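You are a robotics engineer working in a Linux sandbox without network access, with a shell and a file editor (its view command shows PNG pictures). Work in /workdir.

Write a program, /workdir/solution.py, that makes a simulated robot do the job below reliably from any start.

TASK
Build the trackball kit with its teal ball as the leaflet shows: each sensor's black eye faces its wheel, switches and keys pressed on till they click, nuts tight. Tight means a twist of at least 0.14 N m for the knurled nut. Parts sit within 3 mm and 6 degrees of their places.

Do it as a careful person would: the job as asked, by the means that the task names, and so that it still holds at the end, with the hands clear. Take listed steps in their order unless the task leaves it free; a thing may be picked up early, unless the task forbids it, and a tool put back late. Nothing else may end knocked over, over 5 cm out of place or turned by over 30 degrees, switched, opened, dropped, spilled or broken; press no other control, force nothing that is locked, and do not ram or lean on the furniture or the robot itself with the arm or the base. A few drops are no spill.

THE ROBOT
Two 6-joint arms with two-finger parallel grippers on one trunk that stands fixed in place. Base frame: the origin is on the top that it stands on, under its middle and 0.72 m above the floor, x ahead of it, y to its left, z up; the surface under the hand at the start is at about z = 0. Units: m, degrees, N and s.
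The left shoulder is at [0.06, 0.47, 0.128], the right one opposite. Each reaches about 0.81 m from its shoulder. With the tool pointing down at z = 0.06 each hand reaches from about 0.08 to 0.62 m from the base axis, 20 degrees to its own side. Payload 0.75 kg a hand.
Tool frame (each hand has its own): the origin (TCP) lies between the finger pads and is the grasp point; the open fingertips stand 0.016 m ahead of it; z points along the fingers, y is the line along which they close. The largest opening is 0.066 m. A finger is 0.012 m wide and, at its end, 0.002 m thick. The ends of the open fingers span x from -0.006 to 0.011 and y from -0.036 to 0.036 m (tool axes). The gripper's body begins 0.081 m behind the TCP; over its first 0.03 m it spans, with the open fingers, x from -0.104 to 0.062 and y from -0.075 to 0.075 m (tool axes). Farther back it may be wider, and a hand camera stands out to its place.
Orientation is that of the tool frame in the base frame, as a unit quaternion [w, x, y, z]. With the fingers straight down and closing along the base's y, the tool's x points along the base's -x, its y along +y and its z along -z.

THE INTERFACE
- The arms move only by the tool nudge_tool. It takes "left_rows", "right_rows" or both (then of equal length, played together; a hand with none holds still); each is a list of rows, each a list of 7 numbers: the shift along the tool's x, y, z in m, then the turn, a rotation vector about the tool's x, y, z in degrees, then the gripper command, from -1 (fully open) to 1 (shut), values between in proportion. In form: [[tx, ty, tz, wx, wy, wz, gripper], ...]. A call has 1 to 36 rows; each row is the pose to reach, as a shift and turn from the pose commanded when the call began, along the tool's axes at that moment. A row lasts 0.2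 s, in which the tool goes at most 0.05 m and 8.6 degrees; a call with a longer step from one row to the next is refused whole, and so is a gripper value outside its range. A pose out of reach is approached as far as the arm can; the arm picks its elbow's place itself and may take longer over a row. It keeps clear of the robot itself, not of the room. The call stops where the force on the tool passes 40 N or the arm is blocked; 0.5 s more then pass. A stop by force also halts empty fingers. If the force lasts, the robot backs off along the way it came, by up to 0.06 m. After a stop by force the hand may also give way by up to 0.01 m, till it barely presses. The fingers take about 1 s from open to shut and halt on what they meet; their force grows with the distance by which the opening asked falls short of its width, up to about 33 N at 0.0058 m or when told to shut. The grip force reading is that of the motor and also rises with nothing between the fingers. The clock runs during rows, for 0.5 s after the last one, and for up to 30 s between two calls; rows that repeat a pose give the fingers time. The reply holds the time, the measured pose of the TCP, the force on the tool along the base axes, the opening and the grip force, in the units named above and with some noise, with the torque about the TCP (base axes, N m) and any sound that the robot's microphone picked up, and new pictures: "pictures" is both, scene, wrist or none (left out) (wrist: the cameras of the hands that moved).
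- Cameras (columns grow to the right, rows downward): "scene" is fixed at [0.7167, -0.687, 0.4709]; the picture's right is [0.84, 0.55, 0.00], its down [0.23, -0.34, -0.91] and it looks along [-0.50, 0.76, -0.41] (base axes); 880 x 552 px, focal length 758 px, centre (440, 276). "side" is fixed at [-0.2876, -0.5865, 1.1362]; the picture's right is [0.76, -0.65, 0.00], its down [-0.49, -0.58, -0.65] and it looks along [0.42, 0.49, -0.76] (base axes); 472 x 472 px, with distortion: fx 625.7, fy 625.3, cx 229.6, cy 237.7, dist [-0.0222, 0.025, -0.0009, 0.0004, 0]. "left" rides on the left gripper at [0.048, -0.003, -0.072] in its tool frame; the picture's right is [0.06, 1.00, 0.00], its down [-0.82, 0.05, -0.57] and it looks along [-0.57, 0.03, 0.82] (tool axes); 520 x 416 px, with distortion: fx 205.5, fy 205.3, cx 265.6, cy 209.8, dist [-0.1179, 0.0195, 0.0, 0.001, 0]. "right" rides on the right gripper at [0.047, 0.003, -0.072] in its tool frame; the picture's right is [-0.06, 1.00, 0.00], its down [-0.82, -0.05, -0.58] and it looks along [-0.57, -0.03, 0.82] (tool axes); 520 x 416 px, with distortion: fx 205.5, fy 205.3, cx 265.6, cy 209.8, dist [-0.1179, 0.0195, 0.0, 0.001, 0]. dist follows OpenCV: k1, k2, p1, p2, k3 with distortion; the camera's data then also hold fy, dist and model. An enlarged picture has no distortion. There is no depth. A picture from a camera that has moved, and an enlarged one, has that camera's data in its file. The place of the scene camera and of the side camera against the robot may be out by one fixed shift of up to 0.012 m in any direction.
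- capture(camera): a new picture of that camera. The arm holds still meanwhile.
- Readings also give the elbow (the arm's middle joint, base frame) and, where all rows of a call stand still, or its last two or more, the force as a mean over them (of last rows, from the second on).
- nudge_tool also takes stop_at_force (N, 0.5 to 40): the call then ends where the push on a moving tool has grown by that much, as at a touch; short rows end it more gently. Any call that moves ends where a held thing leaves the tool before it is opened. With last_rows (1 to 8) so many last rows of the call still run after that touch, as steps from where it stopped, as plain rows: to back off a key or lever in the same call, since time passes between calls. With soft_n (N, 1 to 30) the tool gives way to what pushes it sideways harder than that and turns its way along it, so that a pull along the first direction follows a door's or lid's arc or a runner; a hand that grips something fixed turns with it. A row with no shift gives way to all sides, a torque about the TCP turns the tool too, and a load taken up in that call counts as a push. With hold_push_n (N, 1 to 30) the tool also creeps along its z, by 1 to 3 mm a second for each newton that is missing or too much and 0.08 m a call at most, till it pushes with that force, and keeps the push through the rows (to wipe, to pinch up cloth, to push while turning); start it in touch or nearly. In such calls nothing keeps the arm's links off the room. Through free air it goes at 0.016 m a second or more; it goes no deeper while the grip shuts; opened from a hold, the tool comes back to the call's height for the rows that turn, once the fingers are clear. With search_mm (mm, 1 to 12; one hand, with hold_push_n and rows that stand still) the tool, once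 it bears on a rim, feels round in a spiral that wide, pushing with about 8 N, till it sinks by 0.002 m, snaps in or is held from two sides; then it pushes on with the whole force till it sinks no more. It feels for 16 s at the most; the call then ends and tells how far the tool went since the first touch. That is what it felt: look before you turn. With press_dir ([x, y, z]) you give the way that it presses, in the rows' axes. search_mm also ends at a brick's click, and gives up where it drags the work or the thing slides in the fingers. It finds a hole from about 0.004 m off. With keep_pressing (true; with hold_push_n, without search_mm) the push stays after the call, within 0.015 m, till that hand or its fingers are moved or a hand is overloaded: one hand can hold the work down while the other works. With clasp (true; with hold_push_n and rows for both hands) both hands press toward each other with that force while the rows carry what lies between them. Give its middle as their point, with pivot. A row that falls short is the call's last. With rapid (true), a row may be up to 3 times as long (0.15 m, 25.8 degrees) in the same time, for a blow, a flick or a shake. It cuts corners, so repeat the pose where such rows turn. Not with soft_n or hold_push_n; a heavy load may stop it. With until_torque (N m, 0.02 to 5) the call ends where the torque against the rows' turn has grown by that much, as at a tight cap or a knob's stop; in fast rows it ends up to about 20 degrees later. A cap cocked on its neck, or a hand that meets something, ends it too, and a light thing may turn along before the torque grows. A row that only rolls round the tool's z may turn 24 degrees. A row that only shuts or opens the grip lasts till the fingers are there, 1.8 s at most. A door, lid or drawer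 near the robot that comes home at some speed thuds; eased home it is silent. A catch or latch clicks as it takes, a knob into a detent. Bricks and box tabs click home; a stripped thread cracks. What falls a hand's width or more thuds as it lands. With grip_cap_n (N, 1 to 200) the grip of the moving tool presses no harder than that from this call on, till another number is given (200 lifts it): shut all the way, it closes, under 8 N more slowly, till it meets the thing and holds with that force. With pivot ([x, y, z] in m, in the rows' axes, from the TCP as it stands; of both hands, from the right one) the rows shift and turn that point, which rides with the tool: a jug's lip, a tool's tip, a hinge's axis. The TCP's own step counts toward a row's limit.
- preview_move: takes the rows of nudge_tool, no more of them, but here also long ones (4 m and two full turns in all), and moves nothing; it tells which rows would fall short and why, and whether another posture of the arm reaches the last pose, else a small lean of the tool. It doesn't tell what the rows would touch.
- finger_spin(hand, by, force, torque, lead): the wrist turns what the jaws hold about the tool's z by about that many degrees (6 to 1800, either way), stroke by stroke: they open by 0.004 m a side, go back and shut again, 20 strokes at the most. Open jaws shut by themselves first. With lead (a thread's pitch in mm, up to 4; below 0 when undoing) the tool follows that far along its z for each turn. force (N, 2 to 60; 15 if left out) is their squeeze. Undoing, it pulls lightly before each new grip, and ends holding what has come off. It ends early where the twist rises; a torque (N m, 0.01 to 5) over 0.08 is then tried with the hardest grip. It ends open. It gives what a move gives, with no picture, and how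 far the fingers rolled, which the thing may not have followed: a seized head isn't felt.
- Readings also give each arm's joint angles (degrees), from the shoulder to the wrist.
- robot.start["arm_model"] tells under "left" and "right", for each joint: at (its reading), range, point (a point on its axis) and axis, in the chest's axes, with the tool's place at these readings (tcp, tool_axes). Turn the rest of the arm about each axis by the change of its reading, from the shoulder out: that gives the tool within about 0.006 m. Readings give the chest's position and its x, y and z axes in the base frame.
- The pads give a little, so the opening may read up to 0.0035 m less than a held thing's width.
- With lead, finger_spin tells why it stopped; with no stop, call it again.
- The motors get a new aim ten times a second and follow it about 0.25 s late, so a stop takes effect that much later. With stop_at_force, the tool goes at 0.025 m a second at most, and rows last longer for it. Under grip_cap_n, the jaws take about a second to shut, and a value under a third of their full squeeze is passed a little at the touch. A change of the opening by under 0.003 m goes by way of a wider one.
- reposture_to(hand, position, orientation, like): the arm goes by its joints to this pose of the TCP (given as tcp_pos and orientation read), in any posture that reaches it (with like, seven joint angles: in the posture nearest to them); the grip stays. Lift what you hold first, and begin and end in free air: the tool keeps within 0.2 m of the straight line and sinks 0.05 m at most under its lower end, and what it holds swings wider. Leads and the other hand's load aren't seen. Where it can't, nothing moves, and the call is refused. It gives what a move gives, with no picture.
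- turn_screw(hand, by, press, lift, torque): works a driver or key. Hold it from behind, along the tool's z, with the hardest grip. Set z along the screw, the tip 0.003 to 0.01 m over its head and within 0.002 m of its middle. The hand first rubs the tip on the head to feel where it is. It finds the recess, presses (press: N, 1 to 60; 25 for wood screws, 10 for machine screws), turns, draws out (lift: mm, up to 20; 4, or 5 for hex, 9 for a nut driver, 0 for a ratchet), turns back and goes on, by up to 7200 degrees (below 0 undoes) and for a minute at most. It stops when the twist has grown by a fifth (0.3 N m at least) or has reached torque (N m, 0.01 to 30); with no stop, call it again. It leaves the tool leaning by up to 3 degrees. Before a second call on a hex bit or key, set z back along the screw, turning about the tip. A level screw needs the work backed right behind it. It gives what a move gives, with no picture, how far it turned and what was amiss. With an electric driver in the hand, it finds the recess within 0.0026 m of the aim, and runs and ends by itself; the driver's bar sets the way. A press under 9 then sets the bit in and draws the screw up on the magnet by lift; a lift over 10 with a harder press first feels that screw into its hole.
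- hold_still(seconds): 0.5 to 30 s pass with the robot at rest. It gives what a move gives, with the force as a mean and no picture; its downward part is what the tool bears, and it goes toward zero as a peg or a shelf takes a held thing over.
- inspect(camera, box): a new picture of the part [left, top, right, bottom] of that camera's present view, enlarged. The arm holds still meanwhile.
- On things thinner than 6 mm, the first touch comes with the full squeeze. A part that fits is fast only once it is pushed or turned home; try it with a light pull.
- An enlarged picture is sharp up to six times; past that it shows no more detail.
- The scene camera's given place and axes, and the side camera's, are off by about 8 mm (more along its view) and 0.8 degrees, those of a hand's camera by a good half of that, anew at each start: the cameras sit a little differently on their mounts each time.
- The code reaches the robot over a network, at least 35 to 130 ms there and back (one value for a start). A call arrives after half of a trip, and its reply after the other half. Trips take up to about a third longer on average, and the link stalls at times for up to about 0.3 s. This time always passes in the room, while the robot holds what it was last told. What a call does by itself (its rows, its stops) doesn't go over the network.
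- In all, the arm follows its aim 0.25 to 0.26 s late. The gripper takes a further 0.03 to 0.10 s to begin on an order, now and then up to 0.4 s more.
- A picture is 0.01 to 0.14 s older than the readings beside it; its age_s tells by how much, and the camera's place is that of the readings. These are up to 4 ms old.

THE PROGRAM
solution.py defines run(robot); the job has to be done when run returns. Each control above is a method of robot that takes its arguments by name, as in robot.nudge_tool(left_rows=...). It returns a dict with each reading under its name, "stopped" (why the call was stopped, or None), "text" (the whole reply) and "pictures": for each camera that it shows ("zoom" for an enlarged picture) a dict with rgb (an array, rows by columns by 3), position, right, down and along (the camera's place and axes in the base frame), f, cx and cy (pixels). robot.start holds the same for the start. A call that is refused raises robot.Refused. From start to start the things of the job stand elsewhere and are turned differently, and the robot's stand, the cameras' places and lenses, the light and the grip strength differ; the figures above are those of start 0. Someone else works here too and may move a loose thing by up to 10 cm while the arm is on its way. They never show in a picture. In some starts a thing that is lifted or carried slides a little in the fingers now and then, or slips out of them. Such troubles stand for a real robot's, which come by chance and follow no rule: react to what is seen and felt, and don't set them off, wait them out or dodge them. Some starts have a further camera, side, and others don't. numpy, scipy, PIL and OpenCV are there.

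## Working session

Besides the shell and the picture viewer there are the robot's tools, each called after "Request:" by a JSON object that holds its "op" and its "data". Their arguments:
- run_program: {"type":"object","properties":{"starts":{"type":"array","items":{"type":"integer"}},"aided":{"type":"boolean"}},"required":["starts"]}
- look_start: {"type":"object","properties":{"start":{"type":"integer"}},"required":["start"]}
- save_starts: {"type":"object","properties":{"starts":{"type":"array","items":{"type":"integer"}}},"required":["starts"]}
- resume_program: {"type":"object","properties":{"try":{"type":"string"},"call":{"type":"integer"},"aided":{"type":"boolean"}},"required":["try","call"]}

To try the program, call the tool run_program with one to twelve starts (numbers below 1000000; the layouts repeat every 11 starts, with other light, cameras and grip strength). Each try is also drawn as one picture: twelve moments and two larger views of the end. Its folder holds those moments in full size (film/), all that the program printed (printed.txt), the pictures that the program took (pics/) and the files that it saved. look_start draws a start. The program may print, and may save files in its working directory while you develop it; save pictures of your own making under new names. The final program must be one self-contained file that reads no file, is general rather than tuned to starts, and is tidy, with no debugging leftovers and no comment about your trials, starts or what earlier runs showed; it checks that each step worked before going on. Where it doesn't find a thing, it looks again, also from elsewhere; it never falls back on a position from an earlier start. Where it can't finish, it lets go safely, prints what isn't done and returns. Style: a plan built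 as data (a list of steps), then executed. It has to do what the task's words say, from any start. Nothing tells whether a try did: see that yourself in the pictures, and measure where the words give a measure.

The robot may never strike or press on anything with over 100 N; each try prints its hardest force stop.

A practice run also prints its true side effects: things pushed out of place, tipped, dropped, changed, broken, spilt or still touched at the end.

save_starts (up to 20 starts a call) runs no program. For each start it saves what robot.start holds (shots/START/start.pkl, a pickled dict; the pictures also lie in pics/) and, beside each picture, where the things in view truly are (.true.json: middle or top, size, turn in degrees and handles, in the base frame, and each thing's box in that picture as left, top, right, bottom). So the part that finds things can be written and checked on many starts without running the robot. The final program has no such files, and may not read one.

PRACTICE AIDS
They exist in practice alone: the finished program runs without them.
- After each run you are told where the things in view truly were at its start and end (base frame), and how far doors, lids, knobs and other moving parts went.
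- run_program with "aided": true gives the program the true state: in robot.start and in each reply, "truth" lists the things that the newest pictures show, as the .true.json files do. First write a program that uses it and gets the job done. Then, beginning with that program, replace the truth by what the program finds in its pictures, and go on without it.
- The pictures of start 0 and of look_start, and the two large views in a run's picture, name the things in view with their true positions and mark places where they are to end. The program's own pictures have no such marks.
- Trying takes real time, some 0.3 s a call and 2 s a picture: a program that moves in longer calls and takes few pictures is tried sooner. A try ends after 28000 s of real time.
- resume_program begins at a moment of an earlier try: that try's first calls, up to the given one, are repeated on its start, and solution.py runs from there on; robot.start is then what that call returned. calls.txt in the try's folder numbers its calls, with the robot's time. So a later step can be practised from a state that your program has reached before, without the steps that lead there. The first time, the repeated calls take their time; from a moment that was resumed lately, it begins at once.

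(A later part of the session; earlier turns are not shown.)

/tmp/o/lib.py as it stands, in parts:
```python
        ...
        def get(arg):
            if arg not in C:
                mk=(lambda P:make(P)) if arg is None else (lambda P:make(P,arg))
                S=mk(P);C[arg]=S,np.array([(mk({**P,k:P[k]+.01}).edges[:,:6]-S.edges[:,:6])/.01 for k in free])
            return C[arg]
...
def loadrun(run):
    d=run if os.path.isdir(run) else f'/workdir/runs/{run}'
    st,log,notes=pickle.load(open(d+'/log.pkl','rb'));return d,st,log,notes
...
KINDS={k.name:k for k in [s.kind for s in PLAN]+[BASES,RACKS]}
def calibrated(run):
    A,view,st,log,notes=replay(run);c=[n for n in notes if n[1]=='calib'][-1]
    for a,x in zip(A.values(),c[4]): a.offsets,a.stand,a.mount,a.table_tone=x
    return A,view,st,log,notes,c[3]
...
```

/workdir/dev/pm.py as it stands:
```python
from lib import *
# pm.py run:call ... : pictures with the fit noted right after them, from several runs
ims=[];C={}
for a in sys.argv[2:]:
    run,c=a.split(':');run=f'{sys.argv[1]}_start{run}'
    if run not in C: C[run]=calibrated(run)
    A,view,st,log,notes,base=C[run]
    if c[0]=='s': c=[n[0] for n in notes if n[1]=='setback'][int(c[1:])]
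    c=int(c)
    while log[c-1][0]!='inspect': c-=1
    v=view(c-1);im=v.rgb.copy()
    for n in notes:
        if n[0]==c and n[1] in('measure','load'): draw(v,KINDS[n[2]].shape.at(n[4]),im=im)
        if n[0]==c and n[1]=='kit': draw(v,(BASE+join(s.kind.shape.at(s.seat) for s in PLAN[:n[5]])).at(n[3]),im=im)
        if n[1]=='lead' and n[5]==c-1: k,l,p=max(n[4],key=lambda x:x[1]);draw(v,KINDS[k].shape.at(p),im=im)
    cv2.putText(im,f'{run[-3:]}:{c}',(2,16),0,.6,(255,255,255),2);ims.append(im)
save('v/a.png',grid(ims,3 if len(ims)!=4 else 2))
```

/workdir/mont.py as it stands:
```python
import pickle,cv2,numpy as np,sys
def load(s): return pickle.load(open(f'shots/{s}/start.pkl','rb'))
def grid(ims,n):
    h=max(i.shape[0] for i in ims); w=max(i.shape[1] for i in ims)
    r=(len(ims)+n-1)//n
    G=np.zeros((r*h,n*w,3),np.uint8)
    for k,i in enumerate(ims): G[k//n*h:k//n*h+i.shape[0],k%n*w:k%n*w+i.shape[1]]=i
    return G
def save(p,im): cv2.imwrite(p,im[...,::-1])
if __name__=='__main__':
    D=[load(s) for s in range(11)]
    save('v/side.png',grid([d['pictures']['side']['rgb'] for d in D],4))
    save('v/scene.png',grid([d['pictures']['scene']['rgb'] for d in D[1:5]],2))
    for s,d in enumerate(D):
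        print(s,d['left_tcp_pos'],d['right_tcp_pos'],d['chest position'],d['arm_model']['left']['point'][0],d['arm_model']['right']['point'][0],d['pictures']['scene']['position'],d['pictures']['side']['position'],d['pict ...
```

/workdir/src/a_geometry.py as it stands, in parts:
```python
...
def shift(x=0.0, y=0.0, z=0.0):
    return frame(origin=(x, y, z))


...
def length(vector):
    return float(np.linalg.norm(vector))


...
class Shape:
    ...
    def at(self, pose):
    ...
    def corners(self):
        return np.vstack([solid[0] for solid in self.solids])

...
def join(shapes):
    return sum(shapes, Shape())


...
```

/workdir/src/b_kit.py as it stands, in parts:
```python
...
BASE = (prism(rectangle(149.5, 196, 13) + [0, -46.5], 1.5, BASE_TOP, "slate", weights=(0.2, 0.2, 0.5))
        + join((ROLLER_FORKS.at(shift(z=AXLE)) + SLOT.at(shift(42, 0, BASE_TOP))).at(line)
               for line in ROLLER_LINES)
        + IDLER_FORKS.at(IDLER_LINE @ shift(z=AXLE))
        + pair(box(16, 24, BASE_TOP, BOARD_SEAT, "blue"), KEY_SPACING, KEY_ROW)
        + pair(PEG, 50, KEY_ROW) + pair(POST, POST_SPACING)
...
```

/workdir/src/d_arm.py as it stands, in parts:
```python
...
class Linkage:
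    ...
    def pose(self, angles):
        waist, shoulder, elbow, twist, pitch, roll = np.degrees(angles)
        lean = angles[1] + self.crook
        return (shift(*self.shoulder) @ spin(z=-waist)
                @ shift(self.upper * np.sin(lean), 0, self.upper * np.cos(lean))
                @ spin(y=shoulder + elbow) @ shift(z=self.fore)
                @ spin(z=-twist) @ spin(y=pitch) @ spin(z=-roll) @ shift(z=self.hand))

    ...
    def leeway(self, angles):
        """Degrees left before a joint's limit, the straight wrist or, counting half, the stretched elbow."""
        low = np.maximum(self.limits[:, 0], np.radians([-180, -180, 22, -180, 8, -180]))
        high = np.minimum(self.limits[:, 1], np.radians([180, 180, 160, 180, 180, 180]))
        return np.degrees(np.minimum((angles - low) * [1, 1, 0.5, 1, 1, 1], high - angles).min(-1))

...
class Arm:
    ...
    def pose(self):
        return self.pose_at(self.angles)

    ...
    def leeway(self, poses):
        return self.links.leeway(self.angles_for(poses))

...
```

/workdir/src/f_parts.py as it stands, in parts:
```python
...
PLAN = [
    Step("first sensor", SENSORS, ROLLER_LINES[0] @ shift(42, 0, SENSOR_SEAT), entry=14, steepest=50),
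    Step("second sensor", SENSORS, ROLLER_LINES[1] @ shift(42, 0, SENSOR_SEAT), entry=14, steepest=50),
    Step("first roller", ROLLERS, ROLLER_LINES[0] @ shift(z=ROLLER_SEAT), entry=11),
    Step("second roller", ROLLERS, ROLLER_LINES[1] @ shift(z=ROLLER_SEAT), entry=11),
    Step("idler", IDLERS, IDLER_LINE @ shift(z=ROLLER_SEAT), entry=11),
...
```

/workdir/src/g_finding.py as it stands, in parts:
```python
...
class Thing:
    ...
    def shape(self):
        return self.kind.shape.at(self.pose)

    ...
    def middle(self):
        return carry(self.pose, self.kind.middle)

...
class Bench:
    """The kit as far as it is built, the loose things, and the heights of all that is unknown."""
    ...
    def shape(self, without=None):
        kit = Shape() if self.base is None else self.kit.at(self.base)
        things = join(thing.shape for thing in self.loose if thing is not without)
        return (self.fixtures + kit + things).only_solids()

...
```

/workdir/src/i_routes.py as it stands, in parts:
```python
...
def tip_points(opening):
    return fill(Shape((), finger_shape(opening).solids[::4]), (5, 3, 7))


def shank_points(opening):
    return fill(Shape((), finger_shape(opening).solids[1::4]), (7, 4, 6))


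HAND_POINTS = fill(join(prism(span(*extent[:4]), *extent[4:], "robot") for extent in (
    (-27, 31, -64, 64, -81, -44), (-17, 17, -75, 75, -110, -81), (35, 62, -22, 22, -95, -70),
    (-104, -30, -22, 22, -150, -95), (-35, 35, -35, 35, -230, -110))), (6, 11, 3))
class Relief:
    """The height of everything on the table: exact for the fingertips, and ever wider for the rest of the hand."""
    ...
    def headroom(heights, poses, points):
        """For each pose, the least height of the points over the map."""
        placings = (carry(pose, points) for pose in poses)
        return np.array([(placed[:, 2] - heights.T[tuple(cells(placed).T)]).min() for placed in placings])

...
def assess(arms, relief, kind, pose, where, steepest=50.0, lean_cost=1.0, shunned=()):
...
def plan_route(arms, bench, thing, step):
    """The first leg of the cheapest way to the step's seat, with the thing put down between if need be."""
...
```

```bash
cd /workdir/runs; ls -l --time-style=full-iso 038_*/log.pkl | cut -c30-; cd ../dev; python3 - <<'E'
from lib import *
for s in range(296,308):
    d,st,log,notes=loadrun(f'038_start{s}');print(s,notes[-1][2:],sum(l[0]=='inspect' for l in log),len(log))
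for s in range(286,290):
    d,st,log,notes=loadrun(f'034_start{s}');print(s,notes[-1][2:],sum(l[0]=='inspect' for l in log),len(log),[l[2]['time'] for l in log if 'time' in l[2]][-1])
E
python3 pm.py 038 303:355 303:400 303:531 303:536 305:691 305:498 304:573 301:829 298:490
```

```text
292 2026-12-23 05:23:24.772521606 +0000 038_start296/log.pkl
326 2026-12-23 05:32:30.572547698 +0000 038_start297/log.pkl
902 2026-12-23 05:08:49.028479740 +0000 038_start298/log.pkl
518 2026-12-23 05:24:36.548525037 +0000 038_start299/log.pkl
972 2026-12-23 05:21:29.352516088 +0000 038_start300/log.pkl
292 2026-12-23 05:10:42.700485174 +0000 038_start301/log.pkl
879 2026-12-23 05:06:13.456472302 +0000 038_start302/log.pkl
507 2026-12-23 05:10:59.492485977 +0000 038_start303/log.pkl
875 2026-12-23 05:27:34.620533550 +0000 038_start304/log.pkl
575 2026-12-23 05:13:19.264492659 +0000 038_start305/log.pkl
416 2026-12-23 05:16:25.552501564 +0000 038_start306/log.pkl
033 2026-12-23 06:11:23.032659205 +0000 038_start307/log.pkl
296 (703, 240) 492 1007
297 (795, 240) 662 1369
298 (486, 247) 345 813
299 (782, 242) 528 1055
300 (712, 236) 460 977
301 (590, 252) 443 888
302 (422, 226) 321 952
303 (521, 251) 371 850
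304 (906, 246) 542 1009
305 (467, 249) 347 991
306 (647, 250) 461 925
307 (2965, 240) 627 1144
286 (126, 200) 308 1128 1439.0
287 (338, 239) 445 1360 1986.4
288 (134, 235) 320 1204 1545.7
289 (144, 212) 305 1097 1530.5
```

View /workdir/dev/v/a.png

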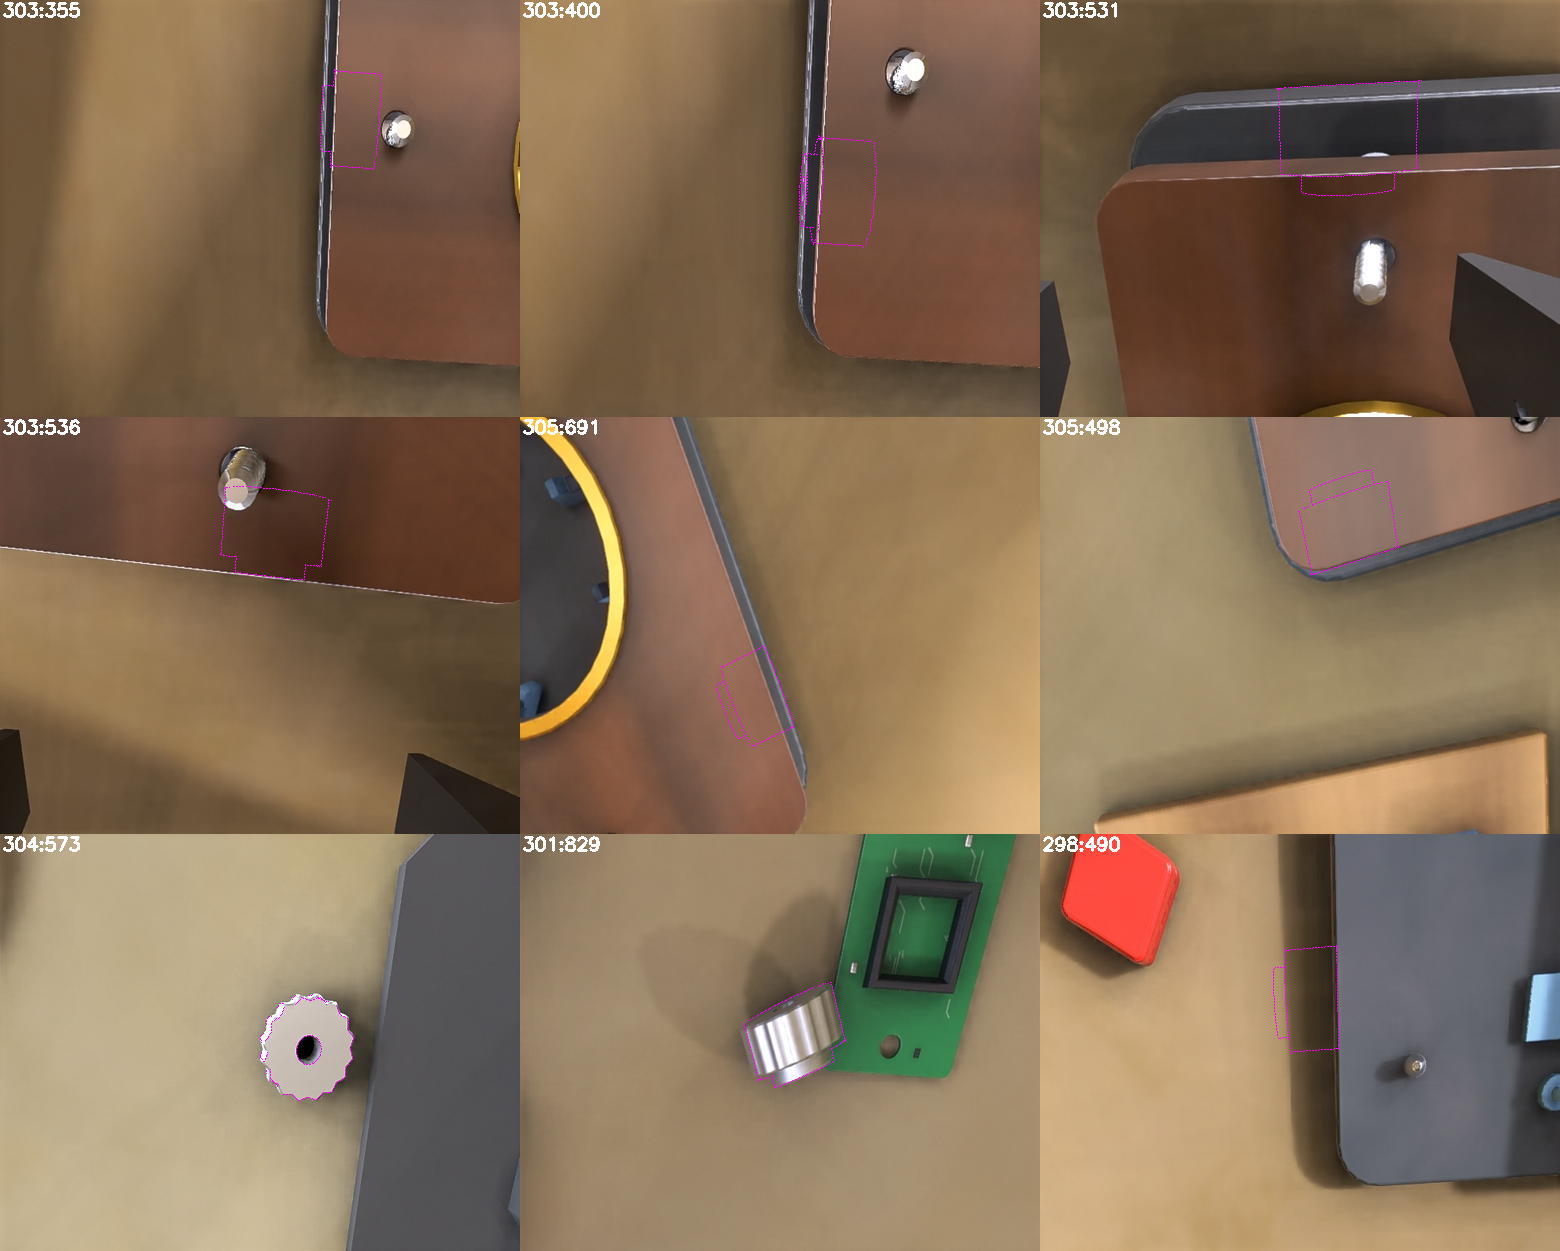

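```bash
cd /workdir; sed -n 50,218p src/c_vision.py
```

```text
        flat = (np.asarray(pixels, float) - self.centre) / self.focal
        return unit(np.concatenate([flat, np.ones_like(flat[..., :1])], -1)) @ self.camera[:3, :3].T

    def on_level(self, pixels, height):
        rays = self.rays(pixels)
        return self.eye + rays * (height - self.eye[2]) / np.minimum(rays[..., 2:], -0.02)

    def shows(self, pixels, margin=3):
        return ((pixels > margin) & (pixels < self.size - 1 - margin)).all(-1)


def pick_pixels(image, pixels):
    grid = np.float32(pixels).reshape(len(pixels), -1, 2)
    values = cv2.remap(image, grid, None, cv2.INTER_LINEAR, borderMode=cv2.BORDER_REPLICATE)
    return values.reshape(pixels.shape[:-1] + image.shape[2:])


def edge_samples(view, shape, blockers, most=900):
    """Points on the edges in sight: place, pixel, normal in the picture and weight."""
    edges = shape.edges
    towards = unit(view.eye - (edges[:, 0:3] + edges[:, 3:6]) / 2)
    front1, front2 = (towards * edges[:, 6:9]).sum(1), (towards * edges[:, 9:12]).sum(1)
    outline = (front1 > 0) != (front2 > 0)
    crease = (np.minimum(front1, front2) > 0.06) & (edges[:, 12] == 0)
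    edges = edges[outline | crease]
    spans = np.linalg.norm(view.project(edges[:, 0:3]) - view.project(edges[:, 3:6]), axis=1)
    ends = np.cumsum(np.minimum(spans, 1500))
    if not len(ends):
        return np.zeros((0, 3)), np.zeros((0, 2)), np.zeros((0, 2)), np.zeros(0)
    marks = np.arange(0.7, ends[-1], np.clip(ends[-1] / most, 1.5, 4.0))
    index = np.searchsorted(ends, marks)
    part = ((ends[index] - marks) / np.minimum(spans, 1500)[index])[:, None]
    edges = edges[index]
    points = edges[:, 0:3] * part + edges[:, 3:6] * (1 - part)
    keep = np.flatnonzero(view.shows(view.project(points)))
    distance = np.linalg.norm(points[keep] - view.eye, axis=1)
    nearest, _ = (shape + blockers + view.fingers).first_hit(view.eye, unit(points[keep] - view.eye))
    keep = keep[nearest > distance - 0.5]
    keep = keep[::len(keep) // (2 * most) + 1]
    points, edges = points[keep], edges[keep]
    pixels = view.project(points)
    along = unit(view.project(points + 0.1 * unit(edges[:, 3:6] - edges[:, 0:3])) - pixels)
    return points, pixels, along[:, ::-1] * [1, -1], edges[:, 13]


def edge_profiles(view, pixels, normals, reach):
    """Along each normal: where the picture has a sharp edge lying the right way, and how clear."""
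    steps = np.arange(-reach - 2, reach + 3)
    line = pixels[:, None] + normals[:, None] * steps[None, :, None]
    aside = normals[:, None, ::-1] * [1, -1]
    left, right = (pick_pixels(tones(view.photo), line + sign * aside) for sign in (1, -1))
    middle = (left + right) / 2
    across = np.linalg.norm(middle[:, 2:] - middle[:, :-2], axis=2)
    along = np.linalg.norm(left - right, axis=2)[:, 2:-2]
    before, here, after = across[:, :-2], across[:, 1:-1], across[:, 2:]
    peak = (here > before) & (here >= after)
    clear = here ** 2 / (here ** 2 + EDGE_CONTRAST ** 2 + (2.5 * along) ** 2)
    between = 0.5 * (after - before) / np.maximum(2 * here - before - after, 1e-6)
    return steps[2:-2] + np.where(peak, between, 0), np.where(peak, clear, 0), here


def match_edges(places, clear, contrast, expected, sigma):
    """The likely offset of each sample's edge near the expected one, and the trust in it."""
    near = clear * np.exp(-0.5 * ((places - expected[:, None]) / sigma) ** 2)
    favour = near * np.sqrt(contrast) + 1e-12
    return (favour * places).sum(1) / favour.sum(1), near.max(1)


def pixel_rates(view, points, normals, origin):
    """How each sample moves along its normal with a twist of the shape about origin."""
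    local = carry(inverse(view.camera), points)
    depth = local[:, 2:]
    rate = np.c_[normals, -(normals * local[:, :2]).sum(1, keepdims=True) / depth]
    rate = view.focal / depth * rate @ view.camera[:3, :3].T
    return np.c_[rate, np.cross(points - origin, rate)]


def weaker_half(pixels, weights, trust):
    """The mean trust over the worse half of the directions round the middle of the samples."""
    offsets = pixels - (pixels.min(0) + pixels.max(0)) / 2
    across, down = np.linalg.solve(np.linalg.cholesky(np.cov(offsets.T) + np.eye(2)), offsets.T)
    sector = np.int32(np.floor(np.arctan2(down, across) * 4 / np.pi)) % 8
    means = (np.bincount(sector, weights * trust, 8) + 0.3) / (np.bincount(sector, weights, 8) + 1)
    return float(np.sort(means)[:4].mean())


@dataclass
class Fit:
    pose: np.ndarray
    quality: float = 0.0  # the share of the edges that the pictures bear out
    all_round: float = 0.0  # the same for the shape's worse sides
    samples: int = 0
    information: np.ndarray = field(default_factory=lambda: np.zeros((6, 6)))


def refine(sights, pose, deviation, prior=None, blurs=(6, 3, 1.6, 1.1)):
    """Draw a shape's edges onto those in the pictures, keeping near the prior pose.

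    Each sight is a view, the shape to fit in it and the solids that may hide it.
    """
    prior = pose if prior is None else prior
    stiffness = np.diag(deviation ** -2.0)
    fit = Fit(pose)
    for sigma in blurs:
        rows = []
        for view, shape, blockers in sights:
            points, pixels, normals, weights = edge_samples(view, shape.at(pose), blockers)
            if len(points) > 8:
                rows.append((pixel_rates(view, points, normals, pose[:3, 3]), pixels, weights,
                             *edge_profiles(view, pixels, normals, int(3 * sigma + 3))))
        if not rows:
            return Fit(pose)
        rates, pixels, weights, places, clear, contrast = (np.concatenate(part) for part in zip(*rows))
        worth = weights * min(1.0, 60 / len(weights)) / max(0.8, sigma / 2) ** 2
        offset, step = twist_between(prior, pose), np.zeros(6)
        for _ in range(8):
            found, trust = match_edges(places, clear, contrast, rates @ step, sigma)
            weighted = rates.T * (worth * trust)
            information = weighted @ rates
            step = np.linalg.solve(information + stiffness, weighted @ found - stiffness @ offset)
        pose = displaced(pose, step)
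        _, trust = match_edges(places, clear, contrast, rates @ step, max(sigma, 1.6))
        fit = Fit(pose, trust @ weights / weights.sum(), weaker_half(pixels, weights, trust), len(weights), information)
    return fit


@functools.lru_cache(maxsize=2)
def edge_maps(photo, cell):
    """Coarse maps of edge clearness, one for each of eight directions."""
    gx = cv2.Sobel(tones(photo), cv2.CV_32F, 1, 0, scale=0.25)
    gy = cv2.Sobel(tones(photo), cv2.CV_32F, 0, 1, scale=0.25)
    xx, xy, yy = (gx * gx).sum(2), (gx * gy).sum(2), (gy * gy).sum(2)
    window, maps = np.ones((cell | 1, cell | 1), np.uint8), []
    for angle in np.arange(8) * np.pi / 8:
        c, s = np.float32(np.cos(angle)), np.float32(np.sin(angle))
        across = c * c * xx + 2 * c * s * xy + s * s * yy
        clear = across / (across + 4 * (xx + yy - across) + (1.5 * EDGE_CONTRAST) ** 2)
        maps.append(cv2.GaussianBlur(cv2.dilate(clear, window)[::cell, ::cell], (0, 0), 0.7))
    return np.array(maps) - 0.5 * np.mean(maps, axis=0)


def slide(view, shape, pose, reach, blockers=Shape(), cell=4, level=True):
    """Shift the shape across the picture, by up to reach pixels, to where its edges match best."""
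    points, pixels, normals, weights = edge_samples(view, shape.at(pose), blockers, most=200)
    if len(points) < 10:
        return -1.0, pose
    span = int(reach / cell) + 1
    maps = np.pad(edge_maps(view.photo, cell), ((0, 0), (span, span + 1), (span, span + 1)))
    direction = np.round(np.arctan2(normals[:, 1], normals[:, 0]) * 8 / np.pi).astype(int) % 8
    score = np.zeros((2 * span + 1, 2 * span + 1), np.float32)
    for (u, v), k, weight in zip(np.round(pixels / cell).astype(int), direction, weights):
        score += np.float32(weight) * maps[k, v:v + 2 * span + 1, u:u + 2 * span + 1]
    row, column = np.unravel_index(score.argmax(), score.shape)
    middle = points.mean(0)
    target = view.project(middle) + cell * np.array([column - span, row - span])
    if level:
        moved = view.on_level(target, middle[2])
    else:
        moved = view.eye + view.rays(target) * length(middle - view.eye)
    return float(score.max() / weights.sum()), shift(*(moved - middle)) @ pose


def track(view, shape, pose, deviation, blockers=Shape(), level=True):
    """Fit a shape that is expected within a few deviations of the pose."""
    reach = min(2.5 * deviation[0] * view.focal / length(pose[:3, 3] - view.eye), 160)
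    turned = [pose @ spin(z=turn * np.degrees(deviation[5])) for turn in (-1.5, 0, 1.5)]
    guesses = [pose] + [slide(view, shape, guess, reach, blockers, level=level)[1] for guess in turned]
    return max((refine([(view, shape, blockers)], guess, deviation, prior=pose) for guess in guesses),
               key=lambda fit: fit.quality)
```

```bash
cd /workdir/dev; python3 lg.py 038_start305 plate | cut -c1-1500 | sed -n 4,8p; python3 - <<'E'
from lib import *
d,st,log,notes=loadrun('038_start305');last={}
for i,l in enumerate(log):
    for t in l[2].get('truth',[]):
        if t['name'] in('trackball base','top plate'):
            c=np.round(np.array(t['centre'])*1e3)
            if length(c-last.get(t['name'],0))>6: print(i,t['name'],c,t['yaw'],t.get('tilt'));last[t['name']]=c
E
python3 pm.py 038 305:246 305:258 305:262 305:280 305:327 305:832
```

```text
== top plate right c5 w20.6 g10.0 7.0  @241; meas 0.81 z60.4 [0.2 -0.0 0.4 -0.8 0.4 0.1] @246; meas 0.74 z60.8 [-0.2 -0.0 0.4 0.0 -0.4 -0.1] @248; meas 0.59 z60.9 [-0.2 0.1 0.1 0.1 0.2 0.1] @254; grasp [-0.1 -0.1 0.2 -0.0 0.5 0.0]; shut 20.1; load 0.82 [-2.9 0.2 1.5 -0.2 -14.2 -0.6] @261; kit 0.36 [1.9 -0.4 4.6 -0.5 0.7 0.8]; SETBACK the base is not where it was seen @262; INFO follow 0.0 -181.9 -100.3 -1.2 0.0 0.0 -1.6; INFO follow 0.0 -110.0 -18.0 -2.3 -0.0 -0.0 -3.1; 
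== top plate left c11 w20.6 g10.0 7.0  @274; meas 0.72 z9.0 [-14.3 -8.4 -4.7 -12.4 -0.8 -8.0] @280; SETBACK no hand can get hold of the top plate @280; INFO follow 0.6 -98.0 -12.7 4.6 -0.0 0.0 0.2; INFO follow 0.6 -0.7 0.3 3.3 -0.0 0.1 0.0; 
== top plate left c5 w20.6 g7.0 7.0  @298; meas 0.77 z9.0 [-0.0 -0.4 -0.7 0.1 2.1 -0.4] @302; meas 0.76 z9.4 [-0.3 0.0 0.4 -0.1 0.6 -0.0] @304; meas 0.76 z9.6 [0.2 -0.0 0.2 -0.0 0.0 0.0] @311; grasp [-0.3 -0.1 -0.9 0.2 -0.6 -0.2]; shut 19.8; load 0.83 [-0.1 -0.1 -0.8 1.3 -0.6 0.1] @319; kit 0.46 [1.1 -2.2 -2.4 -0.3 -1.4 0.7]; load 0.84 [-0.1 -0.1 -0.8 1.5 -0.6 0.1] @326; kit 0.26 [-0.6 0.1 0.5 -0.0 0.3 -0.0]; SETBACK the base is not where it was seen @327; INFO follow 0.6 0.3 -0.3 3.4 -0.0 0.0 -0.0; INFO follow 0.7 -0.0 -0.1 2.8 -0.0 0.1 -0.0; sink p0(0.8 -0.1 7.0); p0(1.1 -0.4 4.4); p0(1.2 -0.6 1.9); p0(1.4 -0.9 -0.3); p0(0.3 -0.3 -2.6); p0(-0.6 0.4 -3.5); 
== top plate left c4 w20.6 g10.0 7.0  @347; meas 0.75 z0.0 [-0.1 0.7 -5.1 2.6 -5.4 -0.5] @350; 
== top plate left c3 w20.6 g7.0 7.0  @350; meas 0.79 z-0.2 [-0.1 0.2 -0.2 0.0 -1.0 0.1] @353; meas 0.74 z-0.5 [0.5 -0.0 -0.3 -0.1 -0.5 0.2] @355; meas 0.69 z-0.3 [-0.2 0.0 0.2 -0.1 0.0 0.1] @360; grasp [-0.2 -0.4 0.4 0.3 0.3 0.1]; shut 19.7; load 0.83 [-0.2 0.1 -0.1 -0.8 -0.4 -0.4] @366; kit 0.56 [1.4 0.6 2.9 -0.1 1.8 0.1]; load 0.84 [-0.2 0.1 -0.1 -0.8 -0.3 -0.4] @371; kit 0.64 [1.0 0.2 0.5 -0.6 1.2 -0.1]; sink p0(-1.0 -0.2 29.6); p0(-0.5 -0.6 27.5); p0(-0.8 -0.6 24.9); p0(-1.2 0.0 20.6); p0(-0.6 -0.3 19.2); p2(-0.7 -0.6 18.6); p2(-0.5 -0.9 17.1); p4(-0.4 -0.8 17.1); p6(-0.3 -0.8 17.0); load 0.83 [0.1 0.7 -4.6 -6.3 0.4 -0.5] @382; INFO left 16.9 ; load 0.82 [-0.3 0.5 -3.1 -2.8 0.1 0.1] @390; kit 0.66 [0.3 0.5 -0.0 -0.4 0.6 0.1]; sink p0(-0.3 -0.1 29.3); p0(0.3 0.3 26.8); p0(0.2 0.9 24.6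); p2(0.5 0.3 24.5); p2(0.4 0.2 22.3); p4(0.4 0.1 22.2); p6(1.0 0.6 21.9); load 0.84 [-0.2 0.5 -3.0 -2.7 0.8 0.2] @399; INFO left 23.4 ; load 0.83 [-0.2 0.5 -2.9 -2.6 0.8 0.2] @407; kit 0.67 [0.3 -0.1 -0.1 -0.2 0.1 -0.1]; sink p0(0.2 -0.2 30.4); p0(0.2 -0.3 28.8); p0(0.3 0.0 26.1); p0(0.5 -0.4 24.7); p0(0.1 0.9 21.2); p0(0.2 0.3 19.0); p0(0.3 0.1 16.2); p0(0.5 0.2 14.3); p0(-0.1 -0.7 12.0); p0(-0.2 -0.2 7.3); p0(-0.2 -0.9 5.3); p0(-0.3 0.1 2.9); p2(0.0 -0.5 2.7); p0(-0.0 0.6 -0.8); p2(-0.0 0.6 -0.8); p4(-0.0 0.4 -1.1); load 0.80 [-0.2 0.5 -3.0 -2.7 1.7 0.2] @425; INFO left -1.4 ; kit 0.66 [0.0 -0.1 -0.4 -0.1 0.1 -0.1]; meas 0.70 z50.2 [0.4 0.7 -0.7 0.2 0.2 -0.1] @431; SEATED [-0.5 0.7 -0.6 -0.
0 trackball base [305. -20.  36.] -87.0 0
0 top plate [447. 214.   8.] -107.0 0
186 top plate [447. 213.  23.] -108.0 0
187 top plate [330. -17.  64.] -100.0 40
220 top plate [330. -18.  75.] -101.0 40
221 top plate [355. -19.  68.] -90.0 13
258 top plate [353. -22.  74.] -90.0 17
259 trackball base [304. -21.  49.] -85.0 9
259 top plate [348. -19.  94.] -87.0 14
263 trackball base [296. -33.  58.] -72.0 14
263 top plate [348. -20. 111.] -87.0 16
264 trackball base [212. -43.  72.] -78.0 22
264 top plate [309. -76. 152.] 180.0 28
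265 trackball base [211. -41.  41.] -73.0 4
265 top plate [270. -57. 187.] 91.0 36
268 top plate [326. -25. 127.] -161.0 30
269 top plate [335.  42.  40.] -93.0 7
270 top plate [346.  31.  16.] -97.0 8
273 top plate [343.  24.  17.] -97.0 7
316 top plate [342.  28.  26.] -97.0 8
317 top plate [252. -29. 101.] -73.0 1
320 top plate [252. -31.  91.] -72.0 1
328 top plate [253. -29. 115.] -72.0 2
329 top plate [305. 199. 162.] 12.0 2
330 top plate [343. 466. 190.] 89.0 1
335 top plate [388. 274. 126.] -22.0 4
336 top plate [437. 204.  40.] -97.0 7
337 top plate [437. 203.  26.] -97.0 7
340 top plate [438. 202.  18.] -97.0 7
345 top plate [436. 202.   8.] -97.0 0
363 top plate [437. 201.  25.] -97.0 0
364 top plate [251. -29. 106.] -73.0 1
367 top plate [256. -28. 100.] -73.0 2
369 top plate [254. -28.  91.] -73.0 2
374 top plate [255. -29.  84.] -73.0 2
383 top plate [256. -29.  90.] -73.0 1
384 top plate [256. -29.  99.] -74.0 7
386 top plate [255. -27.  93.] -74.0 7
392 top plate [257. -27.  86.] -73.0 6
400 top plate [258. -28.  92.] -73.0 6
401 top plate [255. -27.  98.] -73.0 4
405 top plate [256. -27.  90.] -73.0 4
411 top plate [258. -28.  84.] -73.0 4
413 top plate [257. -27.  78.] -73.0 3
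416 top plate [257. -29.  71.] -73.0 4
419 top plate [257. -28.  62.] -73.0 4
```

View /workdir/dev/v/a.png

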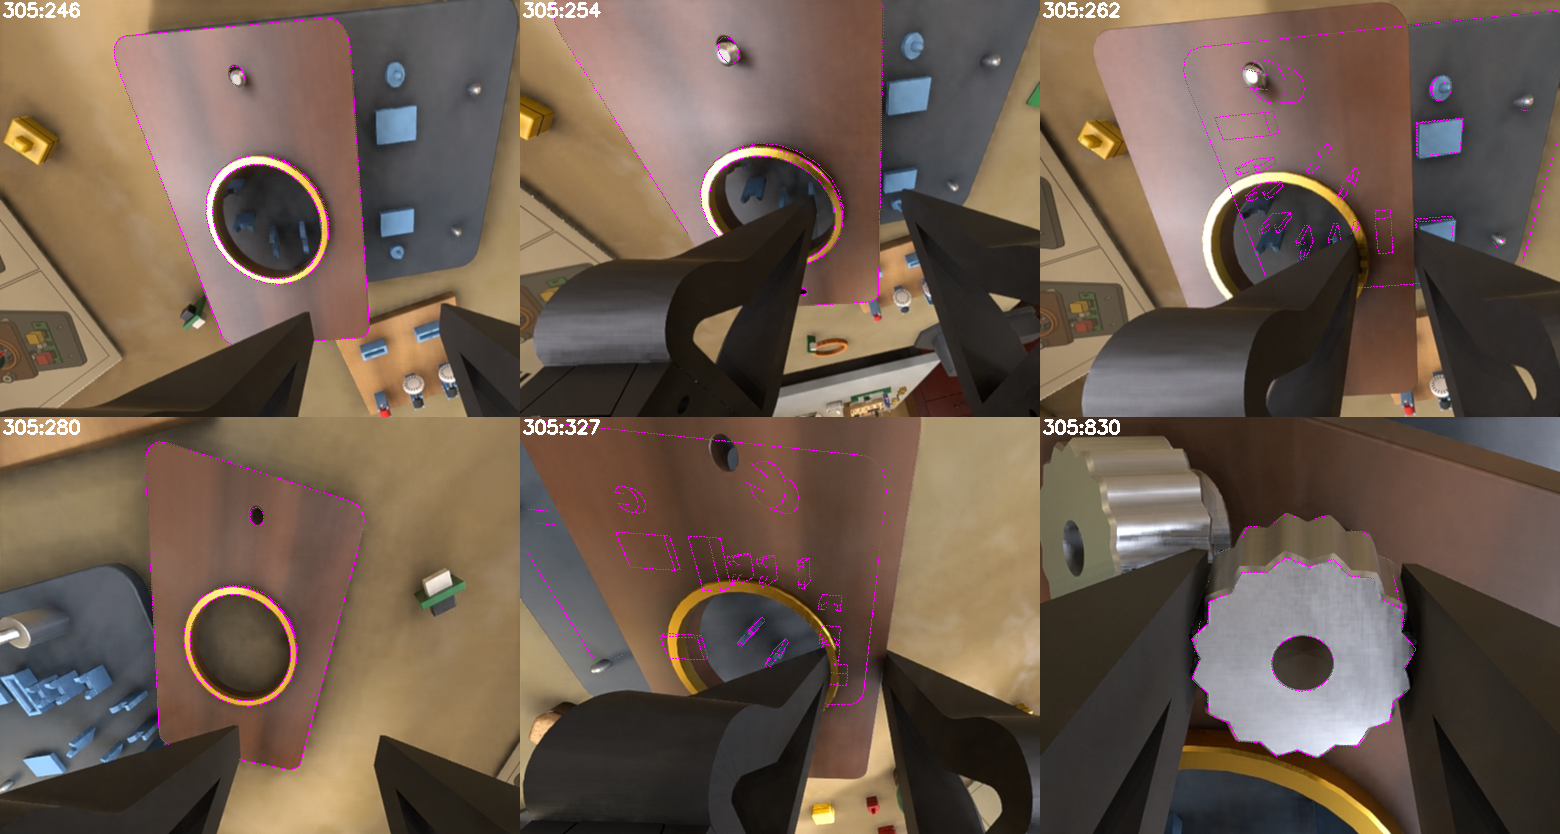

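```bash
cd /workdir/dev; python3 dr.py 038 296 297 299 302 307 | grep -v '^== .*sensor' | cut -c1-700; cat > nh.py <<'E'
from lib import *
def state(s,c):
    A,view,st,log,notes,base=calibrated(f'038_start{s}');N=[n for n in notes if n[0]<=c];arms=list(A.values())
    B=Bench(arms);B.base=base;names=[n[3] for n in N if n[1]=='info' and n[2]=='STEP'];S={x.name:x for x in PLAN};step=S[names[-1]]
    B.kit=BASE+join(S[n].kind.shape.at(S[n].seat) for n in names[:-1])
    B.loose=[Thing(KINDS[k],p,l) for k,l,p in [n for n in N if n[1]=='loose'][-1][2] if KINDS[k] not in [S[n].kind for n in names]]
    B.clutter=np.float32(cv2.imread(f'../runs/038_start{s}/clutter.png',0))/2
    L=[x for n in N if n[1]=='lead' for x in n[4] if x[0]==step.kind.name and x[1]>.36];t=Thing(step.kind,L[-1][2])
    if t.middle[2]<16: t.pose=shift(z=-t.shape.corners()[:,2].min())@t.pose
    B.loose.append(t);return arms,B,t,step
if __name__=='__main__':
  for a in sys.argv[1:]:
    arms,B,t,step=state(*map(int,a.split(':')));kind=t.kind;rel=Relief(B.shape(),B.clutter)
    h=assess(arms,rel,kind,shift(z=.5)@t.pose,'start');r=plan_route(arms,B,t,step)
    tools=t.pose@kind.symmetries[:,None]@kind.grips;lean=np.degrees(np.arccos(np.clip(-tools[...,2,2],-1,1)));up=(lean<50)&(np.abs(tools[...,2,1])<.7)
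    print(a,kind.name,t.middle,t.pose[2,:3],'here',h.cost.min(1),np.isfinite(h.cost).sum(1),'upright',up.sum(),'leeway',[(x.leeway(tools[up])>3).sum() for x in arms],'route',round(r.cost,1),r.end)
    print('   holds ok',[(i,round(lean[h.symmetry[k,i],i])) for k in range(2) for i in np.flatnonzero(np.isfinite(h.cost[k])).tolist()])
E
python3 nh.py 303:818 306:422 304:575
```

```text
##### 296

  DROP (7, 31) @181 t303 !slipped out of the fingers@183; R l13; m@208 0.64 q0.80 219 377 13 t0; SEATED; 
  DROP (13, 21) @385 t710 !slipped out of the fingers@386; lead@404 0.64 309 292 2 t66 (T 313 285 7 t67); R l21; m@407 0.67 q0.77 309 292 7 t66; SEATED; 
== first roller t803 R l10; m@448 0.59 q0.71 230 211 31 t1; 
  DROP (9, 19) @462 t821 !slipped out of the fingers@463; lead@483 0.52 423 -154 69 t87 (T 355 155 8 t20); R l10; m@488 0.60 q0.73 191 209 31 t1; SEATED; 
== second roller t924 !hold of the slotted roller@528; lead@540 0.51 423 -155 70 t87 (T 381 -30 35 t23); !hold of the slotted roller@540; lead@552 0.51 425 -157 70 t78 (T 381 -30 35 t23); lead@553 0.51 423 -155 69 t88 (T 381 -30 35 t23); lead@648 0.48 367 -483 39 t89 (T 381 -30 35 t23); lead@652 0.51 425 -156 70 t79 (T 381 -30 35 t23); lead@661 0.57 354 163 6 t8 (T 355 155 8 t20); lead@665 0.39 354 163 9 t11 (T 355 155 8 t20); R l5; m@675 0.55 q0.74 353 163 7 t8; 
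  DROP (4, 17) @688 t1186 !slipped out of the fingers@690; lead@707 0.51 328 113 7 t9 (T 330 106 8 t112); !hold of the slotted roller@707; lead@721 0.56 329 114 7 t9 (T 330 106 8 t112); !hold of the slotted roller@721; lead@735 0.51 329 113 7 t9 (T 330 106 8 t112); lead@738 0.57 329 114 7 t9 (T 330 106 8 t112); lead@737 0.53 329 114 7 t9 (T 330 106 8 t112); lead@837 0.51 423 -154 70 t92 (T 381 -30 35 t23); lead@846 0.50 329 114 7 t9 (T 330 106 8 t112); lead@859 0.50 423 -155 69 t93 (T 381 -30 35 t23); lead@862 0.54 329 114 7 t8 (T 330 106 8 t112); !o slotted roller was found@864; lead@961 0.50 425 -156 70 t79 (T 381 -30 35 t23); lead@978 0.54 329 114 7 t9 (T 330 106 8 t112); lead@987 0.51 42
  FAILED () @1006 t1798 
== idler t1798 R l6; 
##### 297

  DROP (12, 20) @191 t294 !slipped out of the fingers@192; lead@213 0.75 432 68 6 t91 (T 426 66 8 t90); R l11; m@217 0.69 q0.82 161 337 15 t0; SEATED; 
  DROP (22, 30) @276 t446 !slipped out of the fingers@278; lead@390 0.76 358 154 7 t91 (T 353 152 8 t90); R l59 relay; m@451 0.60 q0.73 357 155 7 t92; R l46 relay; m@477 0.74 q0.79 125 71 6 t89; R l3; m@517 0.58 q0.75 295 63 31 t1; SEATED; 
== first roller t865 R l4; m@561 0.56 q0.70 269 332 31 t1; 
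  DROP (21, 29) @574 t882 !slipped out of the fingers@575; lead@593 0.53 428 -61 69 t79 (T 356 29 35 t13); lead@597 0.55 362 31 35 t1 (T 356 29 35 t13); lead@596 0.53 362 31 35 t2 (T 356 29 35 t13); R l4; m@601 0.62 q0.70 361 31 35 t1; SEATED; 
== second roller t990 R l5; m@646 0.58 q0.71 229 334 31 t1; 
  DROP (24, 32) @660 t1008 !slipped out of the fingers@661; lead@672 0.58 360 66 28 t28 (T 355 63 29 t88); R l7; m@675 0.38 q0.68 360 65 29 t28; SEATED; 
== idler t1085 R l3; m@718 0.59 q0.73 310 338 31 t1; 
  DROP (14, 22) @730 t1102 !slipped out of the fingers@731; lead@746 0.65 322 78 21 t0 (T 316 76 22 t22); ! can get hold of the idler@746; lead@763 0.64 321 78 21 t0 (T 316 76 22 t22); ! can get hold of the idler@763; lead@772 0.65 322 78 20 t0 (T 316 76 22 t22); lead@773 0.63 322 78 21 t0 (T 316 76 22 t22); lead@774 0.63 322 78 21 t0 (T 316 76 22 t22); lead@846 0.63 321 79 21 t0 (T 316 76 22 t22); lead@886 0.62 321 78 21 t0 (T 316 76 22 t22); lead@909 0.64 321 78 21 t0 (T 316 76 22 t22); !no idler was found@917; lead@993 0.60 322 78 21 t0 (T 316 76 22 t22); lead@1029 0.61 321 78 21 t0 (T 316 76 22 t22); lead@1049 0.64 321 79 21 t1 (T 316 76 22 t22); !no idler was found@1058; lead@1133 0.68 
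  FAILED () @1368 t2127 
== switch board t2127 R r4; 
##### 299

  DROP (1, 20) @204 t296 !slipped out of the fingers@206; R l12; m@228 0.64 q0.80 178 287 14 t0; SEATED; 
  DROP (10, 18) @428 t673 !slipped out of the fingers@430; lead@575 0.74 267 323 6 t92 (T 271 323 8 t90); R l47 relay; m@610 0.75 q0.82 267 322 7 t89; R l4; m@651 0.68 q0.76 295 16 31 t0; SEATED; 
== first roller t1084 R l6; m@697 0.60 q0.73 272 240 31 t1; 
  DROP (6, 20) @712 t1102 !slipped out of the fingers@713; R l6; m@728 0.60 q0.73 232 236 31 t1; SEATED; 
== second roller t1178 lead@880 0.49 419 -164 66 t81 (T 365 -22 35 t112); lead@889 0.48 284 190 20 t8 (T 289 190 20 t171); !hold of the slotted roller@902; lead@915 0.46 420 -164 65 t81 (T 365 -22 35 t112); !hold of the slotted roller@915; lead@927 0.49 416 -161 66 t90 (T 365 -22 35 t112); lead@929 0.47 418 -165 65 t79 (T 365 -22 35 t112); lead@928 0.49 419 -161 66 t80 (T 365 -22 35 t112); lead@1041 0.48 417 -162 66 t90 (T 365 -22 35 t112); lead@1050 0.46 284 190 20 t8 (T 289 190 20 t171); R l5; 
##### 302

  DROP (5, 24) @191 t311 !slipped out of the fingers@193; R r14; m@217 0.56 q0.74 432 15 14 t0; SEATED; 
  DROP (20, 28) @398 t657 !slipped out of the fingers@400; lead@418 0.75 268 82 7 t92 (T 268 81 8 t90); R l58 relay; m@421 0.70 q0.79 268 82 6 t90; R l46 relay; m@447 0.40 q0.84 171 105 6 t89; R l4; m@488 0.58 q0.73 300 12 31 t0; SEATED; 
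== first roller t870 R l6; m@533 0.58 q0.74 284 248 31 t0; 
  DROP (16, 24) @548 t891 !slipped out of the fingers@549; lead@565 0.49 422 -161 67 t89 (T 366 -25 35 t22); lead@570 0.40 367 -23 35 t6 (T 366 -25 35 t22); lead@568 0.35 367 -24 36 t4 (T 366 -25 35 t22); lead@567 0.37 367 -24 35 t9 (T 366 -25 35 t22); R l7; m@574 0.55 q0.74 243 248 31 t0; !ned too far in the fingers@616; R l8; m@638 0.47 q0.65 150 182 6 t5; !ned too far in the fingers@684; R l8; m@704 0.51 q0.69 150 183 7 t7; !ned too far in the fingers@750; R l8; m@771 0.52 q0.69 150 182 7 t7; !ned too far in the fingers@818; R l8; m@838 0.57 q0.70 152 181 8 t8; !ned too far in the fingers@876; R l8; m@896 0.52 q0.66 153 182 7 t7; !ned too far in the fingers@934; 
  FAILED () @951 t1469 
== second roller t1469 R l4; 
##### 307

  DROP (15, 23) @186 t304 !slipped out of the fingers@188; R l13; m@217 0.64 q0.78 325 275 14 t0; SEATED; 
  FAILED () @1143 t2160 
== first roller t2160 R l10; 
303:818 nut [166.48  39.86   7.94] [ 0.04  0.01 -1.  ] here [1.19 1.83] [4 4] upright 224 leeway [np.int64(212), np.int64(172)] route inf seat
   holds ok [(12, 3), (13, 12), (36, 3), (37, 12), (12, 3), (13, 12), (36, 3), (37, 12)]
306:422 nut [304.39 486.08   7.92] [ 0.   -0.04 -1.  ] here [1.82  inf] [6 0] upright 224 leeway [np.int64(188), np.int64(0)] route inf seat
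   holds ok [(11, 13), (12, 2), (13, 13), (35, 13), (36, 2), (37, 13)]
304:575 nut [174.66 466.07   7.71] [ 0.02 -0.02  1.  ] here [inf inf] [0 0] upright 224 leeway [np.int64(62), np.int64(0)] route inf seat
   holds ok []
```

```bash
cd /workdir/dev; cat > t3.py <<'E'
from nh import *
for a in sys.argv[1:]:
    arms,B,t,step=state(*map(int,a.split(':')));kind=t.kind;rel=Relief(B.shape(),B.clutter)
    tools=shift(z=.5)@t.pose@kind.symmetries[:,None]@kind.grips;lean=np.degrees(np.arccos(np.clip(-tools[...,2,2],-1,1)));up=(lean<65)&(np.abs(tools[...,2,1])<.7)
    W=np.broadcast_to(kind.widths,lean.shape)[up];T=tools[up];lw=np.max([x.leeway(T) for x in arms],0)
    R=np.array([[l,w,wd,rel.headroom(rel.padded,[x],HAND_POINTS)[0],rel.headroom(rel.exact,[x],HAND_POINTS)[0],rel.headroom(rel.exact,[x],tip_points(wd+5))[0],rel.headroom(rel.exact,[x],shank_points(wd+5))[0]] for l,w,x,wd in zip(lean[up],lw,T,W) if w>0])
    print(a,t.middle,'lean leeway width hand(pad) hand tip shank');print(R[np.argsort(-R[:,4:].min(1))[:8]].round(1))
E
python3 t3.py 304:575 296:707 299:902; python3 dr.py 038 307 | cut -c1-500 | head -6; python3 - <<'E'
from lib import *
a=cv2.imread('../runs/038_start304/film.png');print(a.shape);import glob;print(sorted(glob.glob('../runs/038_start304/film/*')))
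E
```

```text
304:575 [174.66 466.07   7.71] lean leeway width hand(pad) hand tip shank
[[ 28.4  13.4  22.  -25.4  17.4 -33.8  24.5]
 [ 28.4  13.4  22.  -25.4  17.4 -33.8  24.5]
 [ 13.4   5.3  22.  -74.6 -22.  -34.4  -3.1]
 [ 13.4   5.3  22.  -74.6 -22.  -34.4  -3.1]
 [ 58.4  27.8  22.  -40.7 -34.6 -34.2   9.6]
 [ 58.4  27.8  22.  -40.7 -34.6 -34.2   9.6]
 [ 43.4  20.9  22.   -1.5   4.6 -34.8  17.3]
 [ 43.4  20.9  22.   -1.5   4.6 -34.8  17.3]]
296:707 [328.4  113.5    8.52] lean leeway width hand(pad) hand tip shank
[[ 31.3   9.7  12.    1.8   7.9  -9.8  17.6]
 [ 31.3   8.9  12.   -0.7   7.6  -9.9  10.7]
 [ 44.6  33.6  12.  -13.8  -7.7 -10.2   4.8]
 [ 30.1  30.1  12.    8.7  23.2 -10.7  18.4]
 [ 30.1   4.1  12.    8.9  23.4 -10.8  18.7]
 [ 38.5  30.   12.    3.5  16.1 -11.1   6.5]
 [ 35.3  39.8  12.   -2.1  14.  -12.   13.5]
 [ 44.6   1.6  12.  -12.8   3.3 -12.1   9.4]]
299:902 [283.62 190.35  20.14] lean leeway width hand(pad) hand tip shank
[[ 6.7 45.5 12.  32.4 48.3  3.7 18.9]
 [ 6.7 45.9 12.  32.7 48.1  3.6 30. ]
 [ 8.4 39.3 12.  28.8 40.   3.6  7.3]
 [ 8.4 39.5 12.  29.1 45.1  3.4 13.6]
 [21.7 42.1 12.  25.7 36.1  2.9 13.5]
 [36.7 38.6 12.  16.4 27.5  2.7  6.9]
 [21.7 35.4 12.  26.4 36.8  2.6 14.9]
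 [23.3 35.5 12.  18.1 24.3  2.5  8.2]]

##### 307

== first sensor t276 R l13; m@174 0.57 q0.81 223 374 14 t0; 
  DROP (15, 23) @186 t304 !slipped out of the fingers@188; R l13; m@217 0.64 q0.78 325 275 14 t0; SEATED; 
== second sensor t500 lead@339 0.71 312 121 5 t66 (T 312 117 7 t67); !can get hold of the sensor@373; lead@387 0.71 312 121 5 t66 (T 312 117 7 t67); !can get hold of the sensor@387; lead@404 0.72 312 121 4 t66 (T 312 117 7 t67); lead@408 0.71 312 121 5 t66 (T 312 117 7 t67); lead@414 0.71 311 121 5 t66 (T 312 117 7 t67); lead@500 0.70 312 121 5 t66 (T 312 117 7 t67); lead@529 0.72 312 121 4 t66 (T 312 117 7 t67); lead@545 0.72 312 122 4 t67 (T 312 117 7 t67); !no sensor was found@549; lead@648 0
(1000, 1280, 3)
['../runs/038_start304/film/00_0s.png', '../runs/038_start304/film/01_38s.png', '../runs/038_start304/film/02_92s.png', '../runs/038_start304/film/03_139s.png', '../runs/038_start304/film/04_249s.png', '../runs/038_start304/film/05_355s.png', '../runs/038_start304/film/06_551s.png', '../runs/038_start304/film/07_779s.png', '../runs/038_start304/film/08_985s.png', '../runs/038_start304/film/09_1153s.png', '../runs/038_start304/film/10_1448s.png', '../runs/038_start304/film/11_1702s.png']
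```

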